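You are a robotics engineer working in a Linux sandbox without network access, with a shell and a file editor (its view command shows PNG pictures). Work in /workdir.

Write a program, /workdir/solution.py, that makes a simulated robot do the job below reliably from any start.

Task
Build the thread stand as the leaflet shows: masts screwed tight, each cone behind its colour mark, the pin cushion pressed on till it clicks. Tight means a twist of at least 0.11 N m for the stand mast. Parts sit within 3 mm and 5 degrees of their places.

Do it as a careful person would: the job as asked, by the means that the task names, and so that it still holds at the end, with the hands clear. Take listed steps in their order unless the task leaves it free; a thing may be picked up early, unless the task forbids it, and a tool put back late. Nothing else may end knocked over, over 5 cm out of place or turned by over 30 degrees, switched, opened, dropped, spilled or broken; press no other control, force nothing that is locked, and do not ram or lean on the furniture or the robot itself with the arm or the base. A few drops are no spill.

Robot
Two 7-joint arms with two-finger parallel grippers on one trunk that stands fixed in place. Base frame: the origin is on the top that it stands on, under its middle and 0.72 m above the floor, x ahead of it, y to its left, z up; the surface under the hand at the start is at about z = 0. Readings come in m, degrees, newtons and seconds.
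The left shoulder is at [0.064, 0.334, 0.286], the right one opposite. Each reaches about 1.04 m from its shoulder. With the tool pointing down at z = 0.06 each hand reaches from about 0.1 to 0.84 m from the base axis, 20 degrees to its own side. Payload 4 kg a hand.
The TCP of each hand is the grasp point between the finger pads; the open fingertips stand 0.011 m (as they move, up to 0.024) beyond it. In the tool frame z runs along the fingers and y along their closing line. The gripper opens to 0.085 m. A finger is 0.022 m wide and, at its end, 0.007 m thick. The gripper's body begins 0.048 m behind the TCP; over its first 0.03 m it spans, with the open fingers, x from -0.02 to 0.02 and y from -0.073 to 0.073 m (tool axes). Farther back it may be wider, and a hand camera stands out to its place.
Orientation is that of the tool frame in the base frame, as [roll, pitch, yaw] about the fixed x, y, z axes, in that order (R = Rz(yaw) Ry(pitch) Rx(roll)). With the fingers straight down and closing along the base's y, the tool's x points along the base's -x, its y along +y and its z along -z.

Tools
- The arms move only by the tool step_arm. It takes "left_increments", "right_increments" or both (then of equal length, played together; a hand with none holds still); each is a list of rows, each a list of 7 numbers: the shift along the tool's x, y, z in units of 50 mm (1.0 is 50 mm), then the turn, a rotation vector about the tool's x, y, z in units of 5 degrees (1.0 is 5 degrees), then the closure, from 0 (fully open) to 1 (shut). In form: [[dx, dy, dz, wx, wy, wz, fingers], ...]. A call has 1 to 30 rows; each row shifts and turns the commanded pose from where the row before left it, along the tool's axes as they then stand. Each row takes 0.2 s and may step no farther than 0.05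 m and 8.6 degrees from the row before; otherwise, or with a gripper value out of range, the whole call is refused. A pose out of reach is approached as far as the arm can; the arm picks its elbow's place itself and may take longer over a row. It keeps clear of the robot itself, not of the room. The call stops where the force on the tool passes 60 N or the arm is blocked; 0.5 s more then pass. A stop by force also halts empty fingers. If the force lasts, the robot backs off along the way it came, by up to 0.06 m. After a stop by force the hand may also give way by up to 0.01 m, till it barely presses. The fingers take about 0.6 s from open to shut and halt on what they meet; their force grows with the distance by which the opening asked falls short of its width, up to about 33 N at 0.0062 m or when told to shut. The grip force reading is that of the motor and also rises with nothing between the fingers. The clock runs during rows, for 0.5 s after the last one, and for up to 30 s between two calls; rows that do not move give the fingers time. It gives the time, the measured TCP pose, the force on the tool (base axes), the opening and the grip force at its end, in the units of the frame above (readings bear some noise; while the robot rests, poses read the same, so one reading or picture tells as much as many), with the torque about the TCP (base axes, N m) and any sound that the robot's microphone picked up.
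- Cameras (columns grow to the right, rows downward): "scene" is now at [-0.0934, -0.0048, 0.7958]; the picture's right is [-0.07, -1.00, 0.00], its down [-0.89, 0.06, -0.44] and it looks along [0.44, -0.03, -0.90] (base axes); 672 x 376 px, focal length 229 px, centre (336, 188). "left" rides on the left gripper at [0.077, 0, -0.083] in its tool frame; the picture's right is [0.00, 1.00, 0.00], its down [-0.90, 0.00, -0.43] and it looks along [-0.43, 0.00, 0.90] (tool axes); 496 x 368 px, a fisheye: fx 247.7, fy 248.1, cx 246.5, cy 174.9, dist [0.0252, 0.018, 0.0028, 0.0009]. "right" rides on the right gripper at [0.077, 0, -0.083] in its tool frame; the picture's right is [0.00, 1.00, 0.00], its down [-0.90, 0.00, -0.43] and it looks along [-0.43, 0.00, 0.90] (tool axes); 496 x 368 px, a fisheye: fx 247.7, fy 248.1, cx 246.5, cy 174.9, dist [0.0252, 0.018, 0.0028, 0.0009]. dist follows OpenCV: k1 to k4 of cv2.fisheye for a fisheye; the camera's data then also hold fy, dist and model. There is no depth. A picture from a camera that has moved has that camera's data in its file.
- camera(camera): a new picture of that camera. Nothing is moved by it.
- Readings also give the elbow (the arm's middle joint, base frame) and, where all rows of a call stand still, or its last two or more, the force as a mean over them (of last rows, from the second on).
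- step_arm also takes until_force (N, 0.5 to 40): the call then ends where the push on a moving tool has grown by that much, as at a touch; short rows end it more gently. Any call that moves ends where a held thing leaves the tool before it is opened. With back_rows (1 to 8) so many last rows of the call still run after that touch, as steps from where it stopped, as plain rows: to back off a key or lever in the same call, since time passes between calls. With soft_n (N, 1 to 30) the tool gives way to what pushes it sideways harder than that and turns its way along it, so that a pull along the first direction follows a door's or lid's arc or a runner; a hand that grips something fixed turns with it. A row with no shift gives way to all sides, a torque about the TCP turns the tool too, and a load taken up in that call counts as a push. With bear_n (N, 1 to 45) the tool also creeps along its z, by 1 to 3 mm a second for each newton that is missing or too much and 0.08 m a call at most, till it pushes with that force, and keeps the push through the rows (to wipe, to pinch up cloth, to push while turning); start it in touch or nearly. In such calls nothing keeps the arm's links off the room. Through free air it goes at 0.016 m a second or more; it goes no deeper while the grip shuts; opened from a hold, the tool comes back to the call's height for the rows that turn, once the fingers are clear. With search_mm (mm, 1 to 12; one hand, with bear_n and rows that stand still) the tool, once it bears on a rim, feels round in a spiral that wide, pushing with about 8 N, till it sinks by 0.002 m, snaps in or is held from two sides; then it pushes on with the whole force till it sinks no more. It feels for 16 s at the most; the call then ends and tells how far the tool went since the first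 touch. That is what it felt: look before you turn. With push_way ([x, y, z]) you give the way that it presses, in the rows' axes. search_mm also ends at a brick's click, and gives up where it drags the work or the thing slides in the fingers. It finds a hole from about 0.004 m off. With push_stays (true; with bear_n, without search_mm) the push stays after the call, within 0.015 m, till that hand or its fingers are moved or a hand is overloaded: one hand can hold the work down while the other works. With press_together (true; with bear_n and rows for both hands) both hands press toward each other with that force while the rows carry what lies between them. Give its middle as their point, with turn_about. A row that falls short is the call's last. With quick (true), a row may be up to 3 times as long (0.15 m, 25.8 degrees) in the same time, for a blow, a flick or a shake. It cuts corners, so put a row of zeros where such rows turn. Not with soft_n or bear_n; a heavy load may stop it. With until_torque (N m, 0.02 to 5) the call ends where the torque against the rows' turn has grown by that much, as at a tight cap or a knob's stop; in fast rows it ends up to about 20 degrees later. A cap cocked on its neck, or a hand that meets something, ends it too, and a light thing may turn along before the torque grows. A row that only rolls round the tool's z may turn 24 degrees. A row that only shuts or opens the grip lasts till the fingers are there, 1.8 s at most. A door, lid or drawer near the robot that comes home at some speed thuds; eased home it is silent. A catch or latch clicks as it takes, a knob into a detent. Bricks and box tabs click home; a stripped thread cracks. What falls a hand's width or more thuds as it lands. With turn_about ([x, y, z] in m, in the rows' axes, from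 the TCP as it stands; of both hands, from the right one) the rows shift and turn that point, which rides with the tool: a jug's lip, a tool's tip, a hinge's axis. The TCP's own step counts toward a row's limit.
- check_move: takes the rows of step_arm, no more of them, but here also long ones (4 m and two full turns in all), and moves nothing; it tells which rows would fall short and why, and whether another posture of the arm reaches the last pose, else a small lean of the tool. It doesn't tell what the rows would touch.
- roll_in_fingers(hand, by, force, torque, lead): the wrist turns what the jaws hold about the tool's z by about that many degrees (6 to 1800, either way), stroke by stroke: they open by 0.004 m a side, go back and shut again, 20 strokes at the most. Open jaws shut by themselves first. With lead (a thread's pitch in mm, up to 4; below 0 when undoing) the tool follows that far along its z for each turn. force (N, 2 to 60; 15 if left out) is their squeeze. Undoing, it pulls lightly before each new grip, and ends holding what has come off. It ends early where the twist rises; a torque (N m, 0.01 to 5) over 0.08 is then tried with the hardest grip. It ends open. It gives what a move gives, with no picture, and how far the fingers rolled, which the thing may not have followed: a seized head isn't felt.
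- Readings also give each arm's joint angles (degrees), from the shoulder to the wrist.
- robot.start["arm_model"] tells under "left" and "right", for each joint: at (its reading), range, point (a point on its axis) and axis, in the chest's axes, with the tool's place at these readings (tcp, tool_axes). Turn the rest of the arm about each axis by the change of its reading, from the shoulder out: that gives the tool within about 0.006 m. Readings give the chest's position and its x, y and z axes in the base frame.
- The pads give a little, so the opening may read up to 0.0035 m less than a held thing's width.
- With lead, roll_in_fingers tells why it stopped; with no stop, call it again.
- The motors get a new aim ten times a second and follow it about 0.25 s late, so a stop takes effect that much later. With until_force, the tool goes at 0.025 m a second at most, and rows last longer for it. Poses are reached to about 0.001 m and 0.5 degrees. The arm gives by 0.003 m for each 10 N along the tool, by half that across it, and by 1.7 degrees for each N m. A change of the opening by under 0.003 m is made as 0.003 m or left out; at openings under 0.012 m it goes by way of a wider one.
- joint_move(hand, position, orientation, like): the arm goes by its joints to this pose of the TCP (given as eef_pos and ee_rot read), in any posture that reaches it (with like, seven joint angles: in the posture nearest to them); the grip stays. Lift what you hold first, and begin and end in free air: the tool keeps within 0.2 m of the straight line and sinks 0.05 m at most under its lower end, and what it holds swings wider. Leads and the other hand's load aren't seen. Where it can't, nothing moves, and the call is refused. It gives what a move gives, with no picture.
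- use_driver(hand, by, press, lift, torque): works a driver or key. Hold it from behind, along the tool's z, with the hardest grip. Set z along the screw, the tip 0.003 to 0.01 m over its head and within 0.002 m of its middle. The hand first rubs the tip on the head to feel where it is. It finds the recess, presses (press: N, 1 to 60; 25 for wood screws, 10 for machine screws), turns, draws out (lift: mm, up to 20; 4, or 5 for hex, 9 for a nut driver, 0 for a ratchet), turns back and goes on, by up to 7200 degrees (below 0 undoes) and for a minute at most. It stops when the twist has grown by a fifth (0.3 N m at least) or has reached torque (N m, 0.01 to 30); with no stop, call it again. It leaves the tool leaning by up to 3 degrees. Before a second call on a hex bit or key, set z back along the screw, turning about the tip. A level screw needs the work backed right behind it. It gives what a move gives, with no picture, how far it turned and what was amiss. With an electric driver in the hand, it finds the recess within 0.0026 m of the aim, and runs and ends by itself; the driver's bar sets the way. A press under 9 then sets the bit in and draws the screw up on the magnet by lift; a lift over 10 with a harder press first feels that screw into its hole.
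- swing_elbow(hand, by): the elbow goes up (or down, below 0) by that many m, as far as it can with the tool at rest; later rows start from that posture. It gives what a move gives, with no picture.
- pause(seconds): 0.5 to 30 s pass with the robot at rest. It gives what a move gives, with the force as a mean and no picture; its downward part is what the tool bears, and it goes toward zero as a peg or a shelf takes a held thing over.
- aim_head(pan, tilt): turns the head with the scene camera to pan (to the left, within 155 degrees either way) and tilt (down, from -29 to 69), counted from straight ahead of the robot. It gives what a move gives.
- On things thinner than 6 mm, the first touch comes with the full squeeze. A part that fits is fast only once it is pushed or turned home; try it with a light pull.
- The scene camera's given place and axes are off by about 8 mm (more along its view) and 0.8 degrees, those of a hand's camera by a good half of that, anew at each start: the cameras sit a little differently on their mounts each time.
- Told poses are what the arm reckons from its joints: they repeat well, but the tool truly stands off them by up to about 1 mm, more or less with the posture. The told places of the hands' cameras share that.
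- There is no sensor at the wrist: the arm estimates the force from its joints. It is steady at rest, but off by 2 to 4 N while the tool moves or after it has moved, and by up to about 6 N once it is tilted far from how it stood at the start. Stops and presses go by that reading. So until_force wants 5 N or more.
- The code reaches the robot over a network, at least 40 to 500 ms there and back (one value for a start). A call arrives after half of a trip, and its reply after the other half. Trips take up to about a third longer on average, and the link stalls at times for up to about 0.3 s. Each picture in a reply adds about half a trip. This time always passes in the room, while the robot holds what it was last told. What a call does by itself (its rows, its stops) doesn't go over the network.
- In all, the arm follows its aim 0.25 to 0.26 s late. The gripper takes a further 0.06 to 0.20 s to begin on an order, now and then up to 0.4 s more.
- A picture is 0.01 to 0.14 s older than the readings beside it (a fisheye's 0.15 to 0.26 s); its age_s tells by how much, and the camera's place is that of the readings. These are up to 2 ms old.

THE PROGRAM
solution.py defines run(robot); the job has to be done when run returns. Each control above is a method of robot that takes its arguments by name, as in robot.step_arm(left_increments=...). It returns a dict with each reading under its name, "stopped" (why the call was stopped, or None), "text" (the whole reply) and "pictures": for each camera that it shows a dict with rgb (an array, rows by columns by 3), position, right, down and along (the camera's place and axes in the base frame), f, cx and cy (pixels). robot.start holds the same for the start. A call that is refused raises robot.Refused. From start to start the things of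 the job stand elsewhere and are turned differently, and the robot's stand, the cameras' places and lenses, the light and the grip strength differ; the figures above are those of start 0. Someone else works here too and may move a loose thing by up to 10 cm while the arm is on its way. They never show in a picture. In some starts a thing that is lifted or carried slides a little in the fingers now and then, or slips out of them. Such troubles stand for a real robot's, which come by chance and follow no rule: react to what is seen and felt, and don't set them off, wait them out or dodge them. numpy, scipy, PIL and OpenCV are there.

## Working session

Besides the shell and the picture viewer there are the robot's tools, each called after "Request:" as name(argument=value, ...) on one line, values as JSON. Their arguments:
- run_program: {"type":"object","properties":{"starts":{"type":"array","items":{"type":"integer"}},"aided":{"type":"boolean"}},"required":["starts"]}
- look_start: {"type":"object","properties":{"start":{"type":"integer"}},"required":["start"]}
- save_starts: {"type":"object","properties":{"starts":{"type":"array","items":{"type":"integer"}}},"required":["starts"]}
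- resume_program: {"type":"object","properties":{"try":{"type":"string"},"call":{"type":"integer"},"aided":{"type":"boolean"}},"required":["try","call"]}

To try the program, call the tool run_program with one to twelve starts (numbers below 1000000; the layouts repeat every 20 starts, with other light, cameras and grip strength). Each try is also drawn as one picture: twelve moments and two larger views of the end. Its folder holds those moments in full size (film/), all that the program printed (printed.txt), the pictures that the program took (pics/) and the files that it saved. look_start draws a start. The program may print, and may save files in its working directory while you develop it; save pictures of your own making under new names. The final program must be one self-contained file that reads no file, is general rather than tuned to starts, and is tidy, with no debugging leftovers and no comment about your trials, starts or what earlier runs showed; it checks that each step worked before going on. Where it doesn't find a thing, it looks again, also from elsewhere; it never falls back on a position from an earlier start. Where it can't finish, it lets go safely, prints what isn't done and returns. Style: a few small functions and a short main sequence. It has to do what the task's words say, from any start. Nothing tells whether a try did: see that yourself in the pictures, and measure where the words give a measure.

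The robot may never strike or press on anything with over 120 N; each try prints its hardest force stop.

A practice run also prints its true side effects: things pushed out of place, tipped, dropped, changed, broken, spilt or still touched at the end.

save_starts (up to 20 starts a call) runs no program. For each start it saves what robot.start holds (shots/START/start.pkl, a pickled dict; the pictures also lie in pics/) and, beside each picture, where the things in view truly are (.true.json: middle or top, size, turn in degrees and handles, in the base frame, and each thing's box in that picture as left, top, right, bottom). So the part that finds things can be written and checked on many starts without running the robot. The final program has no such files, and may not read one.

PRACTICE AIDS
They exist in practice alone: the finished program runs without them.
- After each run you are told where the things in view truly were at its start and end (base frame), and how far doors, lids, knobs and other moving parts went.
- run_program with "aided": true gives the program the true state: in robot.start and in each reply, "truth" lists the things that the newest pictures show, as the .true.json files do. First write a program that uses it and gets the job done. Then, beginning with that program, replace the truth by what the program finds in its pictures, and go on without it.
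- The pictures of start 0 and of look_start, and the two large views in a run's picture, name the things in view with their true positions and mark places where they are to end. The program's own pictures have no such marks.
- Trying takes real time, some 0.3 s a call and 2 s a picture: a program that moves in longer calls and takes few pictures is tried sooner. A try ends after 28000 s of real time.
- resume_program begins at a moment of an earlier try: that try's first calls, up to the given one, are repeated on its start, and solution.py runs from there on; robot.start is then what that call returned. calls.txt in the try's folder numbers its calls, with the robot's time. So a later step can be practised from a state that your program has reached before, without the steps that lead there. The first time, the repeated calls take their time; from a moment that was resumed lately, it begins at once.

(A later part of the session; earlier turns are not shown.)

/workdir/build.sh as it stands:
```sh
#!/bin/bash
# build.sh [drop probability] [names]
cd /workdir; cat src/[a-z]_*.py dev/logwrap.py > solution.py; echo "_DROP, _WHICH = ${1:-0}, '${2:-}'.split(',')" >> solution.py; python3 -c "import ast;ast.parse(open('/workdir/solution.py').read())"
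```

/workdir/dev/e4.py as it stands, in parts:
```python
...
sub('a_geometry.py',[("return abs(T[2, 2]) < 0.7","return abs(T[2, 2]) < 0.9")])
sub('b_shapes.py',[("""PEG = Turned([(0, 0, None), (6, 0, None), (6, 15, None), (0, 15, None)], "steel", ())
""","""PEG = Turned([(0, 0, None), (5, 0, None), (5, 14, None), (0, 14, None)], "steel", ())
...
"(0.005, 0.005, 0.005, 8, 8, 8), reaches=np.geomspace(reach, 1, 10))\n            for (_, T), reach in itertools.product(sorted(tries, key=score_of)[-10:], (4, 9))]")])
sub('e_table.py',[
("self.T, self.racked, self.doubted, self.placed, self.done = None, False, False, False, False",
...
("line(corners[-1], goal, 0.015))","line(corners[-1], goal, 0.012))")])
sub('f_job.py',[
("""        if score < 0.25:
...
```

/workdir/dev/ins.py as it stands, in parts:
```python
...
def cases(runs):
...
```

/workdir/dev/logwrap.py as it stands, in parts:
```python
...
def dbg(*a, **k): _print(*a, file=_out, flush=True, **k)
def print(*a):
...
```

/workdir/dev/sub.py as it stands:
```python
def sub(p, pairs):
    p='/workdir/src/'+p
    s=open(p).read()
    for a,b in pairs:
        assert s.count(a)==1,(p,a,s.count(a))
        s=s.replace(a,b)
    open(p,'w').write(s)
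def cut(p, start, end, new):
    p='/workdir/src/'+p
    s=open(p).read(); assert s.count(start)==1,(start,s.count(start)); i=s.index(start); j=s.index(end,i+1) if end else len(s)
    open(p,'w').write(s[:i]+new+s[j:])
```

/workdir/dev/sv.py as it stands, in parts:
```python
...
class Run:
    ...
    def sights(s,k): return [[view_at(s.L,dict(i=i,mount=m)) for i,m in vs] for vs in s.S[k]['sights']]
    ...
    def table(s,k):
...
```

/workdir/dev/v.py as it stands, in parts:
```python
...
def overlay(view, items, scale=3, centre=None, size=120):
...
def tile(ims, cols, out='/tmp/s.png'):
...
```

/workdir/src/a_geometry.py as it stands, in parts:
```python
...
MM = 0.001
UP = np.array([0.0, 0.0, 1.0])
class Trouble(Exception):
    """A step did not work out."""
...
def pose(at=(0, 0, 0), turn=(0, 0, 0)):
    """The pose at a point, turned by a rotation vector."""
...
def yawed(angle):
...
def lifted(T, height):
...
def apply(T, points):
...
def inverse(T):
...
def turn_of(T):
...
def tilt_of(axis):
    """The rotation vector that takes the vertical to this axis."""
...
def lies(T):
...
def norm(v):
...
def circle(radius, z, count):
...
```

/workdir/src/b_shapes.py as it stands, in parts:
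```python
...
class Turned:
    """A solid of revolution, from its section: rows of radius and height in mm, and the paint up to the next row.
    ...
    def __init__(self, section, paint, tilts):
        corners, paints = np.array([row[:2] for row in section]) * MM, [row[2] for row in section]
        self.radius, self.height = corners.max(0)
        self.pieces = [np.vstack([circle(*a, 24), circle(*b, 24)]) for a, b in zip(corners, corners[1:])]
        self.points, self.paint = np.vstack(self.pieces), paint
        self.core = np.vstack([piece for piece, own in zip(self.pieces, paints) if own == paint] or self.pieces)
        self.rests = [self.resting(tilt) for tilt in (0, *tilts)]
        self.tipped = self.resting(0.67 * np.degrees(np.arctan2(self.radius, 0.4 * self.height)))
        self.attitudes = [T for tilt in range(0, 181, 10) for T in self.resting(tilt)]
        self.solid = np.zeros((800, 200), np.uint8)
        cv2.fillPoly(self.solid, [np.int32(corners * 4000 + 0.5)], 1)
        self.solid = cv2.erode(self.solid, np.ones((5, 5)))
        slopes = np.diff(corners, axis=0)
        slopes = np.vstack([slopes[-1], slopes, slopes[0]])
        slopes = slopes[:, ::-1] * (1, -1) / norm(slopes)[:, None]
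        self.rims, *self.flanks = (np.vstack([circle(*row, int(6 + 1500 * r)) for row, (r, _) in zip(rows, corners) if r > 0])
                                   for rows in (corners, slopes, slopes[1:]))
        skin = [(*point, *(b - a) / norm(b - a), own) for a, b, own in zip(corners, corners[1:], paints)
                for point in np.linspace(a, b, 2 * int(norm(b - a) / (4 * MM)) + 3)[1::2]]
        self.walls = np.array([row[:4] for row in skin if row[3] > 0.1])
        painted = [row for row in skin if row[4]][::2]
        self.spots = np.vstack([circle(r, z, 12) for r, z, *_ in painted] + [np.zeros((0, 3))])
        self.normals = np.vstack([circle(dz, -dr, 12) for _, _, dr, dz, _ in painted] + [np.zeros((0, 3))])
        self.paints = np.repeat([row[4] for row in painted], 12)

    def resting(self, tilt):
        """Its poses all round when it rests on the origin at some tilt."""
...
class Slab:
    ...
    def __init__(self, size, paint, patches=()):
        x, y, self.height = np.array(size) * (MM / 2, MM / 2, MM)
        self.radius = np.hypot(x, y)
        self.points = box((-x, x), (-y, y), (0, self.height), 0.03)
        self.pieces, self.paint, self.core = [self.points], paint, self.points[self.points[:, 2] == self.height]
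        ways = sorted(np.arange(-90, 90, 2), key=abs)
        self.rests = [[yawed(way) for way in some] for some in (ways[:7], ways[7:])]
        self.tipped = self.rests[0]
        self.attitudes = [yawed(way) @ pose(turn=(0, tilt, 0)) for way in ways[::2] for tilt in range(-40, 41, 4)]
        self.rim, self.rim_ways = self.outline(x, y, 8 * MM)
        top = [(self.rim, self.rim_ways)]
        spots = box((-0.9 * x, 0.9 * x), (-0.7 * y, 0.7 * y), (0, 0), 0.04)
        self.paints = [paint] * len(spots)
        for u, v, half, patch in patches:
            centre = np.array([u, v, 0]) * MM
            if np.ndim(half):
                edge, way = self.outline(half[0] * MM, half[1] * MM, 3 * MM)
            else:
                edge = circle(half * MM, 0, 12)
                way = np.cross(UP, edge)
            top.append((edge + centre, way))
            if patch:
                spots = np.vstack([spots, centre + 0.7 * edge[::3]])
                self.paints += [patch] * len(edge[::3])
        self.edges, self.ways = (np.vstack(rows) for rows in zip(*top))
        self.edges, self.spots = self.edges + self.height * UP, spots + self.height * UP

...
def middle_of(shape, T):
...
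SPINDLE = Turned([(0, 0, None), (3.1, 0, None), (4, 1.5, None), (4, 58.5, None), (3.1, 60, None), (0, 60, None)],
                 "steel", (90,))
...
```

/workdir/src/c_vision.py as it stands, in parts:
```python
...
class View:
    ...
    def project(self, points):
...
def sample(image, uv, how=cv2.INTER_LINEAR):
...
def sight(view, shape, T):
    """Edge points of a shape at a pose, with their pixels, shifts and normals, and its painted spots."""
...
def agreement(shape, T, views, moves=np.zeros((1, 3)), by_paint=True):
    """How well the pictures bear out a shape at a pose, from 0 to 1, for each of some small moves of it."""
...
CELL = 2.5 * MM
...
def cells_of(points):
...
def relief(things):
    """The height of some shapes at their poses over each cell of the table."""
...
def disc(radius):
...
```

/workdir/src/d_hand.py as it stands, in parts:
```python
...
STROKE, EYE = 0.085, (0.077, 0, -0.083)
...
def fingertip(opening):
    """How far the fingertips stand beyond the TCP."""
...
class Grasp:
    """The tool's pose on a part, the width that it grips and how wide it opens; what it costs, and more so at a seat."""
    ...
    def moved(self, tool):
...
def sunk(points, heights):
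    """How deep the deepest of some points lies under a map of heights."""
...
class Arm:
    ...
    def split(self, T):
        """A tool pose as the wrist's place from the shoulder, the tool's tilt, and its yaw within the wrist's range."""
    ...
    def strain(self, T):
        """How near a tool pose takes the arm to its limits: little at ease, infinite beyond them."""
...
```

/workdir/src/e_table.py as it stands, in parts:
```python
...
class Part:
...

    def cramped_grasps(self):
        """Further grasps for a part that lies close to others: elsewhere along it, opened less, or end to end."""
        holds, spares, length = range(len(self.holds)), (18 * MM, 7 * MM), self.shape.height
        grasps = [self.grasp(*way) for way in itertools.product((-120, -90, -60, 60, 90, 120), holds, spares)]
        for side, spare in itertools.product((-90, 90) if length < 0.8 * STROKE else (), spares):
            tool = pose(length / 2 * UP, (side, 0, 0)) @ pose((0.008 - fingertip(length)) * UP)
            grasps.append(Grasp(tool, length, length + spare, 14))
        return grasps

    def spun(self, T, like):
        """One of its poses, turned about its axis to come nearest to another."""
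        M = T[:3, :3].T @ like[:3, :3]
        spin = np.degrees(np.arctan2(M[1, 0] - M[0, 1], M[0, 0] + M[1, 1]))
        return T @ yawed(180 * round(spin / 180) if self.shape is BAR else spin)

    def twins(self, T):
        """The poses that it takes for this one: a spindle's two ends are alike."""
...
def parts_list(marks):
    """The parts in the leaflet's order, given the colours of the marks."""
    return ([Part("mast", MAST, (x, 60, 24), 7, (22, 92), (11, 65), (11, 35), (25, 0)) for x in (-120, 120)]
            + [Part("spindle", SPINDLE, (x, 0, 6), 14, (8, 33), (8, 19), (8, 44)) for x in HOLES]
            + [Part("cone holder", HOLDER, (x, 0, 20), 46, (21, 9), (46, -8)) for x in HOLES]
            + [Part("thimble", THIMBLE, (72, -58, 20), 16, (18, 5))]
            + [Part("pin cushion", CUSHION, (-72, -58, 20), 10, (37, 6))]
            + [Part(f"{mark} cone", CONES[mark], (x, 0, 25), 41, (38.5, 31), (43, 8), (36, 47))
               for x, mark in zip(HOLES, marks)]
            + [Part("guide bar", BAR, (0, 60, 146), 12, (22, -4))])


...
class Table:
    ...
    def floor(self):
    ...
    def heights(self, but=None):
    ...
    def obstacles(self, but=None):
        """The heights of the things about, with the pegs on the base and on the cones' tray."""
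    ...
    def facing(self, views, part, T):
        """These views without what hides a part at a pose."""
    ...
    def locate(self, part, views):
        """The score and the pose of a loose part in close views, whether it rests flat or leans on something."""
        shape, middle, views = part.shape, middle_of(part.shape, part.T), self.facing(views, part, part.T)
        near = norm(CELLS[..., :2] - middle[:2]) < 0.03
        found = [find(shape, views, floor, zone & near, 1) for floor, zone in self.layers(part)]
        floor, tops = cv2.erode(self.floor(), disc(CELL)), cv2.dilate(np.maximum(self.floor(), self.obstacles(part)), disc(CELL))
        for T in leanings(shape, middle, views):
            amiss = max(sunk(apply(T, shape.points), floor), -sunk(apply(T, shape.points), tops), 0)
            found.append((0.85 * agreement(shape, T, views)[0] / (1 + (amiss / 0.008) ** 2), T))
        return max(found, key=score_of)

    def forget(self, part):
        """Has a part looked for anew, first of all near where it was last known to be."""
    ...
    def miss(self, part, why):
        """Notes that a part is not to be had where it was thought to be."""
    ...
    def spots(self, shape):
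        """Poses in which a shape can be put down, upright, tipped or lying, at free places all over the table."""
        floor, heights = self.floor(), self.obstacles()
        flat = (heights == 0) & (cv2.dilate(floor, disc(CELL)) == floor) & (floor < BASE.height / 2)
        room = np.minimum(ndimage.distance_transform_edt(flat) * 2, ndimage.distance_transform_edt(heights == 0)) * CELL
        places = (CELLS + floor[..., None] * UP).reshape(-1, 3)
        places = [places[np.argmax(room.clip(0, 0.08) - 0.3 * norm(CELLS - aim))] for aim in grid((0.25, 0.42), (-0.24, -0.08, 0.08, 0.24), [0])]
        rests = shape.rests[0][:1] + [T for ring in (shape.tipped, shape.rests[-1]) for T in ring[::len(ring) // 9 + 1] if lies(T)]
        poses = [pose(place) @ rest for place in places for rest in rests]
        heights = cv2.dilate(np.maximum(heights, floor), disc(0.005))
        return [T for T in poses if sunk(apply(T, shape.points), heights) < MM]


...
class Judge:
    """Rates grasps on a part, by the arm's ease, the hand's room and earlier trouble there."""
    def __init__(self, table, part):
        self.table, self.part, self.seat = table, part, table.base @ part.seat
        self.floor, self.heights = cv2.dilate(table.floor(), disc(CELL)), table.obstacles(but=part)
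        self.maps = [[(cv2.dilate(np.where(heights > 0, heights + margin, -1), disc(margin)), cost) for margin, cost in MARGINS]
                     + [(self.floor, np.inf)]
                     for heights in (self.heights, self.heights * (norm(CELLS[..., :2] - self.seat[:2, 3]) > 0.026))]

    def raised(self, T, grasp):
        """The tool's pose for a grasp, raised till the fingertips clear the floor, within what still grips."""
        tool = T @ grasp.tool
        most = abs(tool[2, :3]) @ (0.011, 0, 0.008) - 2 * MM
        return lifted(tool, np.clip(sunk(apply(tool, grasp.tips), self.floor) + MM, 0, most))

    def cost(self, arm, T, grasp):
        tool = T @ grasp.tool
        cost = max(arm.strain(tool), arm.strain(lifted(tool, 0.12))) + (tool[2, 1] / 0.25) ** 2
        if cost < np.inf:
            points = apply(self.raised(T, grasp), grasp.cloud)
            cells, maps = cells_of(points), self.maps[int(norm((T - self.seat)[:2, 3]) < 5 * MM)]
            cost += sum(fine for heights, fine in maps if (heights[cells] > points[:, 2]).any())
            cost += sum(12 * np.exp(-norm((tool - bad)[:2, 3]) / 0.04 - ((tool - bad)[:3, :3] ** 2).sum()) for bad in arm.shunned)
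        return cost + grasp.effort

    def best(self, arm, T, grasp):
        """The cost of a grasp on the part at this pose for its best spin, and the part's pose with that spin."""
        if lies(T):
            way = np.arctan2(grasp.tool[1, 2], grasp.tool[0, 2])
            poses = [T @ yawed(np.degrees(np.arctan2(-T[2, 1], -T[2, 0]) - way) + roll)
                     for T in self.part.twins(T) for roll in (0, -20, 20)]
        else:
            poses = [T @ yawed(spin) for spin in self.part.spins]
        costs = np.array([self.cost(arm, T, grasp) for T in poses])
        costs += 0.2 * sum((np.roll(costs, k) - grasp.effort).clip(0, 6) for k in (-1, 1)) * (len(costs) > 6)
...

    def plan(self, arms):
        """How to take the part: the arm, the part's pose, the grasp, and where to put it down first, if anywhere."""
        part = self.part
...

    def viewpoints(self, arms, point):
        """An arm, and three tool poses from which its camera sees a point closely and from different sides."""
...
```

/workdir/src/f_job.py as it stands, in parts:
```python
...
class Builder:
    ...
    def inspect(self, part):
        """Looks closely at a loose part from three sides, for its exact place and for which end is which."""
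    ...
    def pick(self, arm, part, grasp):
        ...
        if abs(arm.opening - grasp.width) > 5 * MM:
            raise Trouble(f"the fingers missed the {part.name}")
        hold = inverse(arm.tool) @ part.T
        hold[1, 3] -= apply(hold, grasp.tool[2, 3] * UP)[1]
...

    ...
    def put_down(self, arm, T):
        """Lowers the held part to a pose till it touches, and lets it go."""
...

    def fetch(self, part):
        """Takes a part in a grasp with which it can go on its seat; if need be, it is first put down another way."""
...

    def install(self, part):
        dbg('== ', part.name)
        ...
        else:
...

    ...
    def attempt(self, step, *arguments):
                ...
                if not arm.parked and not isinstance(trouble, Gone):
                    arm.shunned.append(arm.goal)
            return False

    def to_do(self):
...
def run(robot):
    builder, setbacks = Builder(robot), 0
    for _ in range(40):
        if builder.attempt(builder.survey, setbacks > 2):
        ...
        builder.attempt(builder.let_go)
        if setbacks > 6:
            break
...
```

```bash
cd /workdir/dev && cp -r ../src /tmp/src_ctx6 && cat > e5.py <<'E'
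from sub import *
sub('b_shapes.py',[
("        self.points, self.paint = np.vstack(self.pieces), paint\n",
 "        self.paint = paint\n"),
("""        self.core = np.vstack([piece for piece, own in zip(self.pieces, paints) if own == paint] or self.pieces)
        self.rests =""","""        self.core = np.vstack([piece for piece, own in zip(self.pieces, paints) if own == paint] or self.pieces)
        skin = [(*point, *(b - a) / norm(b - a), own) for a, b, own in zip(corners, corners[1:], paints)
                for point in np.linspace(a, b, 2 * int(norm(b - a) / (4 * MM)) + 3)[1::2]]
        self.walls = np.array([row[:4] for row in skin if row[3] > 0.1])
        self.points = np.vstack(self.pieces + [circle(r, z, 12) for r, z, *_ in self.walls])
        self.rests ="""),
("""        skin = [(*point, *(b - a) / norm(b - a), own) for a, b, own in zip(corners, corners[1:], paints)
                for point in np.linspace(a, b, 2 * int(norm(b - a) / (4 * MM)) + 3)[1::2]]
        self.walls = np.array([row[:4] for row in skin if row[3] > 0.1])
        painted""","        painted"),
("""        self.tipped = self.resting(0.67 * np.degrees(np.arctan2(self.radius, 0.4 * self.height)))
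""","""        tipped = self.resting(0.67 * np.degrees(np.arctan2(self.radius, 0.4 * self.height)))
        self.stances = self.rests[0] + [T for ring in (tipped, self.rests[-1]) for T in ring[::len(ring) // 9 + 1] if lies(T)]
"""),
("        self.tipped = self.rests[0]\n","        self.stances = [yawed(way) for way in range(0, 180, 15)]\n"),
])
cut('e_table.py','    def cramped_grasps(self):','    def spun(','''    def grasps(self, most):
        return [self.grasp(lean) for lean in range(-most, most + 1, 10)]

    def cramped_grasps(self):
        """Further grasps for a part close to others: elsewhere on it, opened less, end to end, with the pads' edges."""
        holds, spares, length = range(len(self.holds)), (18 * MM, 7 * MM), self.shape.height
        across = [self.grasp(0, *way) for way in itertools.product(holds, spares)]
        for side, spare in itertools.product((-90, 90) if length < 0.8 * STROKE else (), spares):
            tool = pose(length / 2 * UP, (side, 0, 0)) @ pose((0.008 - fingertip(length)) * UP)
            across.append(Grasp(tool, length, length + spare, 14))
        return ([self.grasp(*way) for way in itertools.product((-120, -90, -60, 60, 90, 120), holds, spares)]
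                + [Grasp(grasp.tool @ pose((shift * MM, 0, 0)), grasp.width, grasp.gape, grasp.effort + abs(shift))
                   for grasp in across for shift in (0, -8, 8)])

''')
sub('e_table.py',[
("(8, 33), (8, 19), (8, 44))","(8, 33), (8, 19), (8, 38), (8, 48))"),
("16, (18, 5))]","16, (18, 5), (18, -6))]"),
("""            amiss = max(sunk(apply(T, shape.points), floor), -sunk(apply(T, shape.points), tops), 0)
""","""            points = apply(T, shape.points)
            gaps = points[:, 2] - tops[cells_of(points)]
            props = (points - middle_of(shape, T))[gaps < max(gaps.min(), 0) + 5 * MM, :2] @ T[:2, 2]
            amiss = max(sunk(points, floor), gaps.min(), props.min() / 2, -props.max() / 2, 0)
"""),
("""        rests = shape.rests[0][:1] + [T for ring in (shape.tipped, shape.rests[-1]) for T in ring[::len(ring) // 9 + 1] if lies(T)]
        poses = [pose(place) @ rest for place in places for rest in rests]
""","""        poses = [pose(place) @ stance for place in places for stance in shape.stances]
"""),
("""        self.floor, self.heights = cv2.dilate""","""        self.axis = np.outer(np.arange(0, part.shape.height, MM / 2), UP)
        self.floor, self.heights = cv2.dilate"""),
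])
cut('e_table.py','    def raised(self, T, grasp):','    def best(','''    def raised(self, T, grasp):
        """The tool's pose for a grasp, raised till the fingertips clear the floor."""
        tool = T @ grasp.tool
        return lifted(tool, max(sunk(apply(tool, grasp.tips), self.floor) + MM, 0))

    def cost(self, arm, T, grasp):
        tool = T @ grasp.tool
        cost = max(arm.strain(tool), arm.strain(lifted(tool, 0.12))) + (tool[2, 1] / 0.25) ** 2
        if cost < np.inf:
            raised = self.raised(T, grasp)
            x, _, z = apply(inverse(raised) @ T, self.axis).T
            if raised[2, 3] > tool[2, 3] and np.sum((abs(x) < 0.011) & (z < fingertip(grasp.width) - MM)) < 6:
                return np.inf
            points = apply(raised, grasp.cloud)
            cells, maps = cells_of(points), self.maps[int(norm((T - self.seat)[:2, 3]) < 5 * MM)]
            cost += sum(fine for heights, fine in maps if (heights[cells] > points[:, 2]).any())
            cost += sum(12 * np.exp(-norm((tool - bad)[:2, 3]) / 0.04 - ((tool - bad)[:3, :3] ** 2).sum()) for bad in arm.shunned)
        return cost + grasp.effort

''')
cut('e_table.py','    def plan(self, arms):','    def viewpoints(','''    def ways(self, arms, grasps):
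        """The ways to take the part where it is, the best first: cost, the part's pose, arm and grasp."""
        return sorted(((*self.best(arm, self.part.T, grasp), arm, grasp) for arm in arms for grasp in grasps), key=score_of)

    def hindrance(self, arms):
        """The loose part that is nearest to this one, if the fingers have no room at it."""
        gaps = CELL * ndimage.distance_transform_edt(relief([(self.part.shape, self.part.T)]) == 0)
        near = [(gaps[cells_of(apply(other.T, other.shape.points))].min() - 0.01 - other.shape.height / 2, other)
                for other in self.table.parts if not (other is self.part or other.T is None or other.placed or other.racked)]
        gap, other = min(near, key=score_of, default=(1, None))
        return other if gap < 0 and self.ways(arms, self.part.grasps(140))[0][0] > 20 else None

    def plan(self, arms, aside):
        """How to take the part: the arm, the part's pose, the grasp, and where to put it down first, if anywhere."""
        part = self.part
        for most, cramped, enough in ((30, False, 9), (140, False, 45), (140, True, np.inf)):
            ways = self.ways(arms, part.grasps(most)) + (self.ways(arms, part.cramped_grasps())[:24] if cramped else [])
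            stops = [self.seat] + (self.table.spots(part.shape) if most > 30 else [])
            places, sides = np.array(stops)[:, :3, 3], np.array([arm.side for _, _, arm, _ in ways])
            costs = np.array([[self.best(arm, T, grasp)[0] for _, _, arm, grasp in ways] for T in stops])
            costs += np.vstack([[grasp.seating for *_, grasp in ways], np.outer(-15 * places[1:, 1], sides).clip(0)])
            legs = (costs[:, None] + costs).min(-1) + 10 * norm(places[:, None] - places) + 8
            onward = np.minimum(legs[0], (legs + legs[0]).min(1)) + 10 * norm(places - part.T[:3, 3])
            onward[0] = np.inf if aside else 0
            totals = costs + onward[:, None] + [cost for cost, *_ in ways] + (-15 * part.T[1, 3] * sides).clip(0)
            if totals.min() < enough:
                stop, way = np.unravel_index(totals.argmin(), totals.shape)
                _, T, arm, grasp = ways[way]
                dbg('   plan', arm.name, round(tilt_of(-grasp.tool[:3, 2])[1]), 'stop', stop, *np.round([totals.min(), ways[way][0], costs[stop][way]], 1), stops[stop][:3, 3].round(3), tilt_of(stops[stop][:3, 2]).round(), 'w', grasp.width, grasp.gape)
                return arm, T, grasp.moved(inverse(T) @ self.raised(T, grasp)), stops[stop] if stop else None
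        self.table.miss(part, f"no hand can take the {part.name} to its seat")

''')
cut('f_job.py','    def fetch(self, part):','    def install(','''    def make_sure(self, part):
        if part.T is None:
            raise Trouble(f"the {part.name} is not found")
        if lies(part.T) or part.doubted and not part.racked:
            self.inspect(part)

    def fetch(self, part):
        """Takes a part in a grasp with which it can go on its seat.

        If need be, another part is first moved out of the fingers' way, and this one is put down another way round.
        """
        for moves in range(6):
            self.make_sure(part)
            other = Judge(self.table, part).hindrance(self.arms) if moves < 2 else None
            if other:
                dbg('Trouble: moving', other.name)
                self.make_sure(other)
            taken = other or part
            arm, taken.T, grasp, stop = Judge(self.table, taken).plan(self.arms, aside=bool(other))
            self.pick(arm, taken, grasp)
            if stop is None:
                return arm
            self.put_down(arm, stop)
        raise Trouble(f"no grasp takes the {part.name} to its seat")

''')
sub('f_job.py',[
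("""            raise Trouble(f"the fingers missed the {part.name}")
""","""            arm.shunned.append(arm.goal)
            self.table.miss(part, f"the fingers missed the {part.name}")
"""),
("if setbacks > 6:","if setbacks > 10:"),("for _ in range(40):","for _ in range(60):")])
E
python3 e5.py && cd .. && ./build.sh 1 spindle && python3 dev/names.py && cat > dev/t26.py <<'E'
from ins import *
want=sys.argv[2].split(',')
for d,n,t,p,views,tr in cases(sys.argv[1].split(',')):
    if str(n['i']) in want or want==['all']:
        arms=Run(d).arms; t0=time.time()
        if len(sys.argv)>3:
            p.T=n['T']; sc,T=t.locate(p,views); print(d[-2:],n['i'],p.name,'was',(middle_of(p.shape,n['T'])*1000).round(),tilt_of(n['T'][:3,2]).round(),'now',round(sc,2),(middle_of(p.shape,T)*1000).round(),tilt_of(T[:3,2]).round()); continue
        p.T=max(p.twins(n['T']), key=lambda T: T[2, 2]); p.placed=False
        J=Judge(t,p); o=J.hindrance(arms); print(d[-2:],n['i'],p.name,tilt_of(p.T[:3,2]).round(),'hindrance',o and o.name,round(J.ways(arms,p.grasps(140))[0][0],1))
        for j,a in [(J,False)]+([(Judge(t,o),True)] if o else []):
            try: j.plan(arms,a)
            except Trouble as e: print('   ',e)
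        print('   %.0fs'%(time.time()-t0))
E
cd dev && export OMP_NUM_THREADS=1 && (python3 t26.py 019_start12 580,350,256 x; python3 t26.py 019_start12,019_start9 350,498,256,249,448,521)
```

```text
unused []
never read ['call']
12 256 spindle was [304. 335.  10.] [71. 54.  0.] now 0.45 [304. 335.  10.] [71. 54.  0.]
12 350 spindle was [281. 282.  12.] [ 86. -27.   0.] now 0.37 [281. 282.  12.] [-85.  29.   0.]
12 580 spindle was [349. 146.  35.] [116. -28.   0.] now 0.26 [349. 143.  33.] [114. -29.   0.]
12 256 spindle [71. 54.  0.] hindrance None 8.1
   plan left 80 stop 68 48.6 8.5 6.3 [0.47 0.03 0.  ] [ 87. -25.   0.] w 0.008 0.026000000000000002
   33s
12 350 spindle [ 86. -27.   0.] hindrance cone holder inf
    no hand can take the spindle to its seat
    no hand can take the cone holder to its seat
   69s
12 498 spindle [-87.  24.   0.] hindrance cone holder inf
    no hand can take the spindle to its seat
    no hand can take the cone holder to its seat
   70s
t9 249 spindle [-27. -86.   0.] hindrance None 10.6
   plan left 60 stop 51 41.1 12.2 13.9 [ 0.4 -0.1  0. ] [0. 0. 0.] w 0.008 0.026000000000000002
   30s
t9 448 spindle [-89.  10.   0.] hindrance None inf
   plan left 60 stop 51 45.7 19.5 13.9 [ 0.4 -0.1  0. ] [0. 0. 0.] w 0.008 0.026000000000000002
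   29s
t9 521 spindle [ 36. -83.   0.] hindrance None 4.6
   plan left -50 stop 21 25.5 5.3 4.7 [0.18 0.12 0.  ] [0. 0. 0.] w 0.008 0.026000000000000002
   12s<string>:968: RuntimeWarning: invalid value encountered in subtract
```

```bash
cd /workdir/dev && python3 - <<'E'
from sub import *
sub('e_table.py',[
("for arm in arms for grasp in grasps), key=score_of)","for arm in arms for grasp in grasps\n                       if grasp.effort < np.inf), key=score_of)"),
("""        return max(found, key=score_of)

    def forget""","""        score, T = max(found, key=score_of)
        return score, None if T is None else lifted(T, np.clip(sunk(apply(T, shape.points), floor), 0, 3 * MM))

    def forget"""),
])
E
cd .. && ./build.sh 1 spindle && cd dev && export OMP_NUM_THREADS=1 && python3 - <<'E'
from ins import *
for d,n,t,p,views,tr in cases(['019_start12']):
    if n['i']==580:
        T=n['T']; shape=p.shape; p.T=T
        tops=cv2.dilate(np.maximum(t.floor(), t.obstacles(p)), disc(CELL))
        pts=apply(T,np.outer(np.arange(0,0.061,0.005),UP)); print(np.c_[pts*1000,tops[cells_of(pts)]*1000].round())
E
python3 t26.py 019_start12 350
```

```text
[[356. 171.  50.  20.]
 [355. 167.  47.  20.]
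 [353. 163.  45.  20.]
 [352. 159.  42.  20.]
 [351. 154.  40.  20.]
 [350. 150.  37.  20.]
 [349. 146.  35.  20.]
 [348. 142.  33.  20.]
 [347. 137.  30.  20.]
 [346. 133.  28.  20.]
 [345. 129.  25.  20.]
 [344. 125.  23.  20.]
 [343. 120.  20.  20.]]
12 350 spindle [ 86. -27.   0.] hindrance cone holder inf
    no hand can take the spindle to its seat
   plan left -20 stop 37 22.8 7.2 0.9 [0.23 0.1  0.  ] [0. 0. 0.] w 0.021 0.03900000000000001
   42s
```

```bash
cd /workdir/dev && python3 - <<'E'
from sub import *
sub('e_table.py',[("props.min() / 2, -props.max() / 2, 0)","props.min(), -props.max(), 0)")])
E
cd .. && ./build.sh 1 holder,thimble,cushion && cd dev && export OMP_NUM_THREADS=1 && (python3 t26.py 019_start12 580 x;  python3 t26.py 018_start7 278,334,996,1093,1264 x & python3 t26.py 018_start8 1213,1318,1715,1772,2031,2652,2843,3145 x; wait)
```

```text
12 580 spindle was [349. 146.  35.] [116. -28.   0.] now 0.24 [341. 119.  26.] [ 72. -47.   0.]
t7 278 mast was [260. -99.  26.] [-65. -48.   0.] now 0.22 [260. -99.  30.] [-67. -48.   0.]
t7 334 mast was [261. -98.  24.] [-65. -48.   0.] now 0.23 [262. -98.  31.] [-69. -55.   0.]
t7 996 spindle was [338. 108.  14.] [-108.   31.    0.] now 0.4 [338. 107.  15.] [-109.   32.    0.]
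t7 1093 cone holder was [294. 214.  32.] [-25.  -1.   0.] now 0.33 [294. 214.  32.] [-25.  -1.   0.]
t7 1264 cone holder was [200. 133.  14.] [-68.  96.   0.] now 0.4 [200. 133.  16.] [-68.  96.   0.]
t8 1213 cone holder was [307.  66.  42.] [ 2. 17.  0.] now 0.36 [307.  66.  42.] [ 2. 17.  0.]
t8 1318 cone holder was [482. 244.  23.] [ 0. 21.  0.] now 0.28 [482. 244.  23.] [ 0. 21.  0.]
t8 1715 pin cushion was [ 239. -196.   20.] [-20.   0.   0.] now 0.21 [ 239. -196.   23.] [-20.   0.   0.]
t8 1772 pin cushion was [ 239. -197.   20.] [-21.   0.   0.] now 0.22 [ 239. -197.   23.] [-21.   0.   0.]
t8 2031 cone holder was [283.   3.  43.] [11. 10.  0.] now 0.4 [283.   4.  42.] [11. 13.  0.]
t8 2652 red cone was [ 423. -185.   22.] [-89.  47.   0.] now 0.39 [ 423. -185.   24.] [-89.  47.   0.]
t8 2843 red cone was [283.   2.  58.] [11.  8.  0.] now 0.32 [283.   1.  57.] [14.  8.  0.]
t8 3145 green cone was [ 414. -236.   46.] [-11. -15.   0.] now 0.36 [ 415. -237.   47.] [-10. -16.   0.]
```

```bash
cd /workdir/dev && python3 - <<'E'
from sub import *
sub('e_table.py',[("""        return score, None if T is None else lifted(T, np.clip(sunk(apply(T, shape.points), floor), 0, 3 * MM))
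""","""        if shape is SPINDLE:
            T = lifted(T, np.clip(sunk(apply(T, shape.points), floor), 0, 3 * MM))
        return score, T
""")])
E
cd .. && ./build.sh 1 holder,thimble,cushion && cd dev && export OMP_NUM_THREADS=1 && python3 - <<'E'
from ins import *
S2 = Turned([(0, 0, None), (3.1, 0, None), (4, 1.5, "steel"), (4, 58.5, None), (3.1, 60, None), (0, 60, None)], "steel", (90,))
for d,n,t,p,views,tr in cases(['018_start7','018_start8','019_start9','019_start12']):
    if p.shape is SPINDLE:
        T=n['T']; vs=t.facing(views,p,T); a,b=agreement(SPINDLE,T,vs)[0],agreement(S2,T,vs)[0]
        cols=np.vstack([sample(v.colour,v.project(sight(v,S2,T)[4])[None])[0] for v in vs])
        print(d[-2:],n['i'],tr is not None,'%.2f %.2f %.2f'%(a,b,b/a),cols.mean(0).round(2),cols.std(0).round(2))
        if n['i']==580:
            p.T=T; sc,T=t.locate(p,views); print(sc,agreement(S2,T,vs))
E
```

```text
t7 484 False 0.25 0.20 0.78 [-0.41 -0.04 -0.06] [0.31 0.03 0.03]
t7 541 False 0.35 0.29 0.82 [-0.01 -0.03 -0.09] [0.39 0.04 0.06]
t7 631 False 0.36 0.13 0.35 [-0.5  -0.14 -0.19] [0.17 0.03 0.07]
t7 703 False 0.05 0.02 0.36 [ 0.11 -0.05 -0.09] [0.42 0.05 0.08]
t7 914 True 0.60 0.14 0.23 [-0.04  0.11 -0.35] [0.15 0.03 0.06]
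t7 996 True 0.44 0.29 0.67 [-0.09 -0.05 -0.15] [0.38 0.05 0.09]
t7 1014 True 0.47 0.31 0.66 [ 0.1  -0.08 -0.11] [0.39 0.05 0.07]
t8 409 True 0.33 0.25 0.76 [-0.01 -0.03 -0.09] [0.5  0.04 0.07]
t8 507 True 0.26 0.21 0.80 [-0.02 -0.04 -0.06] [0.39 0.03 0.06]
t8 562 False 0.07 0.02 0.31 [ 0.07 -0.17 -0.18] [0.01 0.01 0.  ]
t8 885 True 0.43 0.33 0.76 [ 0.33  0.01 -0.13] [0.3  0.05 0.09]
t8 904 True 0.33 0.24 0.71 [ 0.05  0.04 -0.16] [0.37 0.06 0.1 ]
t8 962 True 0.45 0.33 0.74 [ 0.19  0.03 -0.13] [0.3  0.06 0.09]
t8 1048 True 0.37 0.26 0.71 [ 0.07  0.04 -0.16] [0.37 0.06 0.1 ]
t8 2128 True 0.44 0.29 0.65 [ 0.15  0.03 -0.16] [0.35 0.06 0.12]
t8 2231 False 0.06 0.01 0.12 [ 0.   -0.26 -0.2 ] [0.08 0.04 0.01]
t9 249 True 0.28 0.14 0.52 [-0.09  0.08 -0.22] [0.3  0.07 0.14]
t9 349 True 0.45 0.37 0.82 [-0.09  0.02 -0.07] [0.37 0.12 0.05]
t9 448 True 0.28 0.14 0.50 [-0.52 -0.03 -0.19] [0.56 0.08 0.12]
t9 521 True 0.33 0.21 0.63 [ 0.01 -0.08 -0.12] [0.42 0.05 0.08]
t9 614 True 0.51 0.27 0.53 [-0.49 -0.06 -0.18] [0.18 0.06 0.09]
12 256 True 0.48 0.25 0.51 [-0.37  0.08 -0.24] [0.32 0.06 0.11]
12 350 True 0.39 0.23 0.59 [-0.42  0.08 -0.21] [0.34 0.05 0.09]
12 412 True 0.41 0.27 0.65 [-0.22  0.04 -0.19] [0.33 0.05 0.09]
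12 498 True 0.38 0.22 0.57 [-0.4   0.07 -0.22] [0.33 0.06 0.1 ]Traceback (most recent call last):
  File "<stdin>", line 6, in <module>
  File "<string>", line 320, in sample
cv2.error: OpenCV(4.12.0) /io/opencv/modules/imgproc/src/imgwarp.cpp:1703: error: (-215:Assertion failed) !_map1.empty() in function 'remap'
```

Request:
run_program(starts=[13,14], aided=true)

```text
start 13: the program ran to its end; ended at 2293 s after 812 calls; force stops 0; side effects: none; picture: runs/020_start13/film.png
truly, at the start (base frame, m): thread stand base middle [0.258, -0.031, 0.018], turned -138.0 degrees; spindle middle [0.214, 0.351, 0.038], turned 88.0 degrees; cone holder middle [0.164, 0.363, 0.023], turned 1.0 degrees; twist cone middle [0.355, -0.39, 0.041], turned 90.0 degrees; spindle middle [0.284, 0.349, 0.038], turned 88.0 degrees; cone holder middle [0.196, 0.251, 0.024], turned -151.0 degrees; twist cone middle [0.435, -0.315, 0.041], turned 90.0 degrees; spindle middle [0.354, 0.346, 0.038], turned 88.0 degrees; cone holder middle [0.363, 0.261, 0.024], turned -20.0 degrees; twist cone middle [0.435, -0.39, 0.041], turned 90.0 degrees; spindle middle [0.424, 0.343, 0.038], turned 88.0 degrees; cone holder middle [0.477, 0.256, 0.021], turned -118.0 degrees; twist cone middle [0.355, -0.315, 0.041], turned 90.0 degrees; thread guide bar middle [0.313, 0.189, 0.019], turned -2.0 degrees; thimble middle [0.208, -0.335, 0.02], turned -25.0 degrees; stand mast middle [0.435, -0.245, 0.077], turned 90.0 degrees
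truly, at the end (base frame, m): thread stand base middle [0.257, -0.031, 0.018], turned -138.0 degrees; spindle middle [0.338, 0.041, 0.036], turned -91.0 degrees; cone holder middle [0.164, 0.362, 0.023], turned 1.0 degrees; twist cone middle [0.355, -0.39, 0.041], turned 90.0 degrees; spindle middle [0.284, -0.007, 0.036], turned -20.0 degrees; cone holder middle [0.196, 0.251, 0.024], turned -151.0 degrees; twist cone middle [0.435, -0.315, 0.041], turned 90.0 degrees; spindle middle [0.354, 0.346, 0.038], turned 88.0 degrees; cone holder middle [0.362, 0.26, 0.024], turned -20.0 degrees; twist cone middle [0.435, -0.39, 0.041], turned 90.0 degrees; spindle middle [0.421, 0.341, 0.038], turned 92.0 degrees; cone holder middle [0.477, 0.256, 0.021], turned -117.0 degrees; twist cone middle [0.355, -0.315, 0.041], turned 90.0 degrees; thread guide bar middle [0.313, 0.189, 0.019], turned -2.0 degrees; thimble middle [0.208, -0.335, 0.02], turned -25.0 degrees; stand mast middle [0.387, 0.005, 0.089], turned 122.0 degrees
GAVE UP spindle

start 14: the program ran to its end; ended at 2995 s after 1225 calls; force stops 0; side effects: none; picture: runs/020_start14/film.png
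truly, at the start (base frame, m): thread stand base middle [0.34, -0.013, 0.018], turned 166.0 degrees; spindle middle [0.267, 0.402, 0.038], turned 87.0 degrees; cone holder middle [0.255, 0.33, 0.024], turned 87.0 degrees; twist cone middle [0.39, -0.33, 0.041], turned -45.0 degrees; spindle middle [0.337, 0.399, 0.038], turned 87.0 degrees; cone holder middle [0.33, 0.326, 0.024], turned 87.0 degrees; twist cone middle [0.485, -0.265, 0.041], turned 90.0 degrees; spindle middle [0.407, 0.395, 0.038], turned 87.0 degrees; cone holder middle [0.406, 0.322, 0.024], turned 87.0 degrees; twist cone middle [0.485, -0.34, 0.041], turned 90.0 degrees; spindle middle [0.477, 0.392, 0.038], turned 87.0 degrees; cone holder middle [0.468, 0.293, 0.024], turned -95.0 degrees; twist cone middle [0.405, -0.265, 0.041], turned 90.0 degrees; thread guide bar middle [0.364, 0.239, 0.019], turned -3.0 degrees; thimble middle [0.327, -0.359, 0.02], turned -143.0 degrees; stand mast middle [0.485, -0.195, 0.077], turned 90.0 degrees
truly, at the end (base frame, m): thread stand base middle [0.34, -0.013, 0.018], turned 166.0 degrees; spindle middle [0.444, -0.039, 0.036], turned 151.0 degrees; cone holder middle [0.444, -0.038, 0.036], turned 164.0 degrees; twist cone middle [0.39, -0.33, 0.041], turned -45.0 degrees; spindle middle [0.374, -0.022, 0.036], turned 71.0 degrees; cone holder middle [0.374, -0.022, 0.036], turned -76.0 degrees; twist cone middle [0.485, -0.265, 0.041], turned 90.0 degrees; spindle middle [0.305, -0.004, 0.036], turned 41.0 degrees; cone holder middle [0.305, -0.004, 0.036], turned 153.0 degrees; twist cone middle [0.485, -0.34, 0.041], turned 90.0 degrees; spindle middle [0.235, 0.014, 0.036], turned 42.0 degrees; cone holder middle [0.234, 0.014, 0.036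], turned 49.0 degrees; twist cone middle [0.405, -0.265, 0.041], turned 90.0 degrees; thread guide bar middle [0.364, 0.239, 0.019], turned -3.0 degrees; thimble middle [0.285, 0.062, 0.032], turned -17.0 degrees; stand mast middle [0.209, -0.041, 0.089], turned 136.0 degrees
GAVE UP pin cushion
```

```bash
cd /workdir && python3 dev/sum.py -t 020_start13 020_start14
```

```text
##### 020_start13
 cal.69 cal.69 .55 .54 .52 .49 .42 .51 .47 .44 .47 .45 .45 .35 .59 .18 .28 .27
spindle: N.23[255,486,4|45,78] **moving spindle** N.2[366,440,6|18,86] **no hand can take the spindle to its seat** F:spin .29[357,413,4]
spindle: N.18[248,494,4|56,70] **the spindle is not where it was seen** F:spin .24[332,456,4]
spindle: N.3[333,457,4|-40,-81] **moving spindle** N.15[356,442,10|39,80] **the spindle is not where it was seen** F:spin .28[354,346,38]
spindle: N.2[349,451,15|-41,-105] **the spindle is not where it was seen** F:spin .24[213,351,38]
spindle: N.41[214,350,39|-3,0] <l-20 4> S.39 I0 C.5
spindle: <l-10 1> S.68 I12 I14 G0 C.47
spindle: N.29[402,439,4|-11,-89] **no hand can take the spindle to its seat** F:spin .18[407,443,4]
spindle: N.24[402,441,8|21,92] **no hand can take the spindle to its seat** F:spin .18[339,456,4]
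spindle: N.19[356,442,6|-22,-92] **the spindle is not where it was seen** F:spin .22[461,315,12]
spindle: N.18[463,302,12|90,-4] **the spindle is not where it was seen** F:spin .15[433,462,4]
spindle: N.23[428,462,6|-91,2] **no hand can take the spindle to its seat** **GAVE UP spindle**
##### 020_start14
 cal.75 cal.75 .56 .56 .55 .53 .52 .56 .53 .4 .54 .6 .43 .45 .45
holder: <l-20 3> S.71 SLIP F:hold .38[425,7,34]
holder: N.31[425,7,34|-111,-32] <r70 lie 33 w21+18> P0 N.42[418,90,17|0,0] <l-20 3> S.71 I46 I46 G45 I46 G46 **the cone holder does not go on its seat** P1
holder: N.41[381,144,16|0,0] <r-20 4> S.7 I1 C.57
holder: <l-10 2> S.73 SLIP F:hold .48[349,174,16]
holder: N.4[348,174,16|0,0] <l-10 1> S.69 I0 C.57
holder: <l-10 0> S.71 SLIP F:hold .36[385,266,32]
holder: N.3[384,266,33|-26,-3] <l-20 4> I2 C.56
holder: <l-20 2> S.71 SLIP F:hold .36[330,163,16]
holder: N.33[329,163,14|90,77] <l90 lie 30 w21+18> P0 N.39[424,142,17|0,0] <l-20 2> S.69 I1 C.57
thimble: <r-10 2> S.83 SLIP F:thim .37[276,28,28]
thimble: N.37[273,32,29|-69,-61] <r90 lie 50 w18+7> **the hand has no room to put the thimble there** P1
thimble: N.38[418,107,9|-64,66] <l-70 lie 27 w18+18> P-1 N.3[344,136,11|0,0] <l-10 2> S.81 I0 C.84
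pin cushion: <r-10 2> S.7 SLIP F:cush .19[156,-64,19]
pin cushion: N.21[156,-63,19|15,-2] <l-10 5> S.41 **the fingers missed the pin cushion** F:cush .12[415,-238,23]
pin cushion: N.06[424,-257,26|-77,46] **the pin cushion is not where it was seen** F:cush .12[158,-49,17]
pin cushion: N.26[158,-48,19|0,0] <l-10 15> S.45 **the fingers missed the pin cushion** F:cush .09[147,-40,14]
pin cushion: N.2[151,-42,19|0,0] <r-20 10> S.39 I12 I13 G4 C.0 **the pin cushion does not sit in its place** **GAVE UP pin cushion**
```

```bash
cd /workdir && grep -v "^   #" runs/020_start13/dev.txt | head -32 | cut -c1-150; cd dev; cat nv.py; OMP_NUM_THREADS=1 python3 - <<'E'
from ins import *
R=Run('020_start13'); t=R.table(0); S=R.sights(0)
print(t.racks[0][1][:3,3],turn_of(t.racks[0][1]), [(T[:3,3].round(3),turn_of(T).round()) for _,T in t.trays])
tile([overlay(v,t.racks+t.trays,1) for v in S[0]],3)
E
```

```text
calibrated left 0.69 [ 3.700e-03  4.000e-04  2.000e-04 -5.336e-01  2.131e-01  1.383e-01] [ 0.2586066  -0.03111198]
calibrated right 0.69 [-0.0008  0.004  -0.0029  0.0533 -0.4307  0.0052] [ 0.25758009 -0.03011597]
found guide bar 0.55 [0.3134 0.1895 0.0191] [ 0. -0.  0.]
   still spindle False False 0.09 [1.5 1.5 0. ]
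   still spindle False False 0.63 [0. 0. 0.]
   still spindle False False 0.1 [-1.5 -1.5  0. ]
   still spindle False False 0.09 [-1.5 -1.5  0. ]
   still guide bar False False 0.73 [0. 0. 0.]
found cone holder 0.54 [0.3632 0.2607 0.0246] [ 0. -0.  0.]
found cone holder 0.52 [0.1967 0.2515 0.0245] [ 0. -0.  0.]
found cone holder 0.49 [0.1643 0.3629 0.0237] [ -0. -21.   0.]
found cone holder 0.42 [0.4782 0.2556 0.0222] [ 2. 15.  0.]
found blue cone 0.51 [ 0.3551 -0.3899  0.0415] [ 0. -0.  0.]
found red cone 0.47 [ 0.4357 -0.3146  0.0415] [0. 0. 0.]
found cream cone 0.44 [ 0.435  -0.3894  0.0414] [0. 0. 0.]
found green cone 0.47 [ 0.3553 -0.3149  0.0411] [0. 0. 0.]
found pin cushion 0.45 [ 0.25   -0.2739  0.0221] [0. 0. 0.]
found mast 0.45 [ 0.4347 -0.2441  0.0769] [ 0. -0.  0.]
found mast 0.35 [ 0.3548 -0.2441  0.0769] [0. 0. 0.]
found thimble 0.59 [ 0.2073 -0.3342  0.0197] [ 0. -0.  0.]
found spindle 0.18 [0.2449 0.4915 0.004 ] [-49. -75.   0.]
found spindle 0.28 [0.4033 0.4416 0.0068] [-25. -87.   0.]
found spindle 0.27 [0.3451 0.4535 0.0063] [-25. -90.   0.]
==  mast
   plan right 0 stop 0 0.2 0.1 0.1 [0.387 0.006 0.024] [ 0. -0.  0.] w 0.022 0.04
   sharpen mast 0.53 [ 0.2 -0.3 -0.1] [ 0. -0.  0.]
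   base 0.66 [0.5 0.2 0.3]
   align mast score [0.55] hold change [-0.3 -0.2 -0.1] [ 0.3 -0.2  0. ] off [-0.8 -0.  37.1] base z 0.3
   base 0.62 [-0.4 -0.5 -0.1]
   align mast score [0.48] hold change [-0.9 -0.  -0.1] [0.3 0.1 0. ] off [ 0.7  0.8 13.3] base z -0.1
   insert mast short 0.8 [ 0.2 -0.1] [-0.4 -1.8  3.4]
   base 0.71 [ 0.1  0.6 -0.1]
"""nv.py RUN what name [size scale cols max] : overlays of notes"""
import sys; from v import *
def shape_of(n):
    return {'mast':MAST,'spindle':SPINDLE,'cone holder':HOLDER,'thimble':THIMBLE,'pin cushion':CUSHION,'guide bar':BAR}.get(n) or CONES[n.split()[0]]
def load(d):
    L=log(d) if False else pickle.load(open(d+'/log.pkl','rb')); N=pickle.load(open(d+'/notes.pkl','rb'))
    return L,N
def view_at(L,n):
    i=n['i']
    while L[i][0]!='camera': i-=1
    h=L[i][1]['camera']; p=dict(L[i][2]['pictures'][h]); p['rgb']=cv2.imdecode(p['rgb'],1)
    j=i
    while isinstance(L[j][2],str) or 'left_eef_pos' not in L[j][2]: j-=1
    v=View(p,n['mount'].copy()); v.tool=toolpose(L[j][2],h); v.opening=L[j][2][h+'_opening']
    w=v.behind([apply(v.tool,b) for b in fingers(v.opening)]); w.truth=L[i][2].get('truth',[]); w.i=i
    return w
if __name__=='__main__':
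    a=sys.argv; size,scale,cols,mx=[int(x) for x in (a[4:]+['100','3','4','8'][len(a[4:]):])]
    ims=[]
    for d in a[1].split(','):
        L,N=load('/workdir/runs/'+d)
        for n in N:
            if n['what'] in a[2].split(',') and any(x in n['name'] for x in a[3].split(',')):
                v=view_at(L,n); s=shape_of(n['name']); c=apply(n['T'],s.height/2*UP)
                im=overlay(v,[(s,n['T'])],scale,c,size); cv2.putText(im,'%d %s'%(v.i,n['what']),(3,12),0,0.4,(0,255,255)); ims.append(im)
    tile(ims[:mx],cols)
[0.31 0.35 0.01] [-0.   -0.   -2.37] [(array([0.32, 0.26, 0.  ]), array([ 0.,  0., -2.])), (array([ 0.33, -0.32,  0.  ]), array([0., 0., 0.]))]
```

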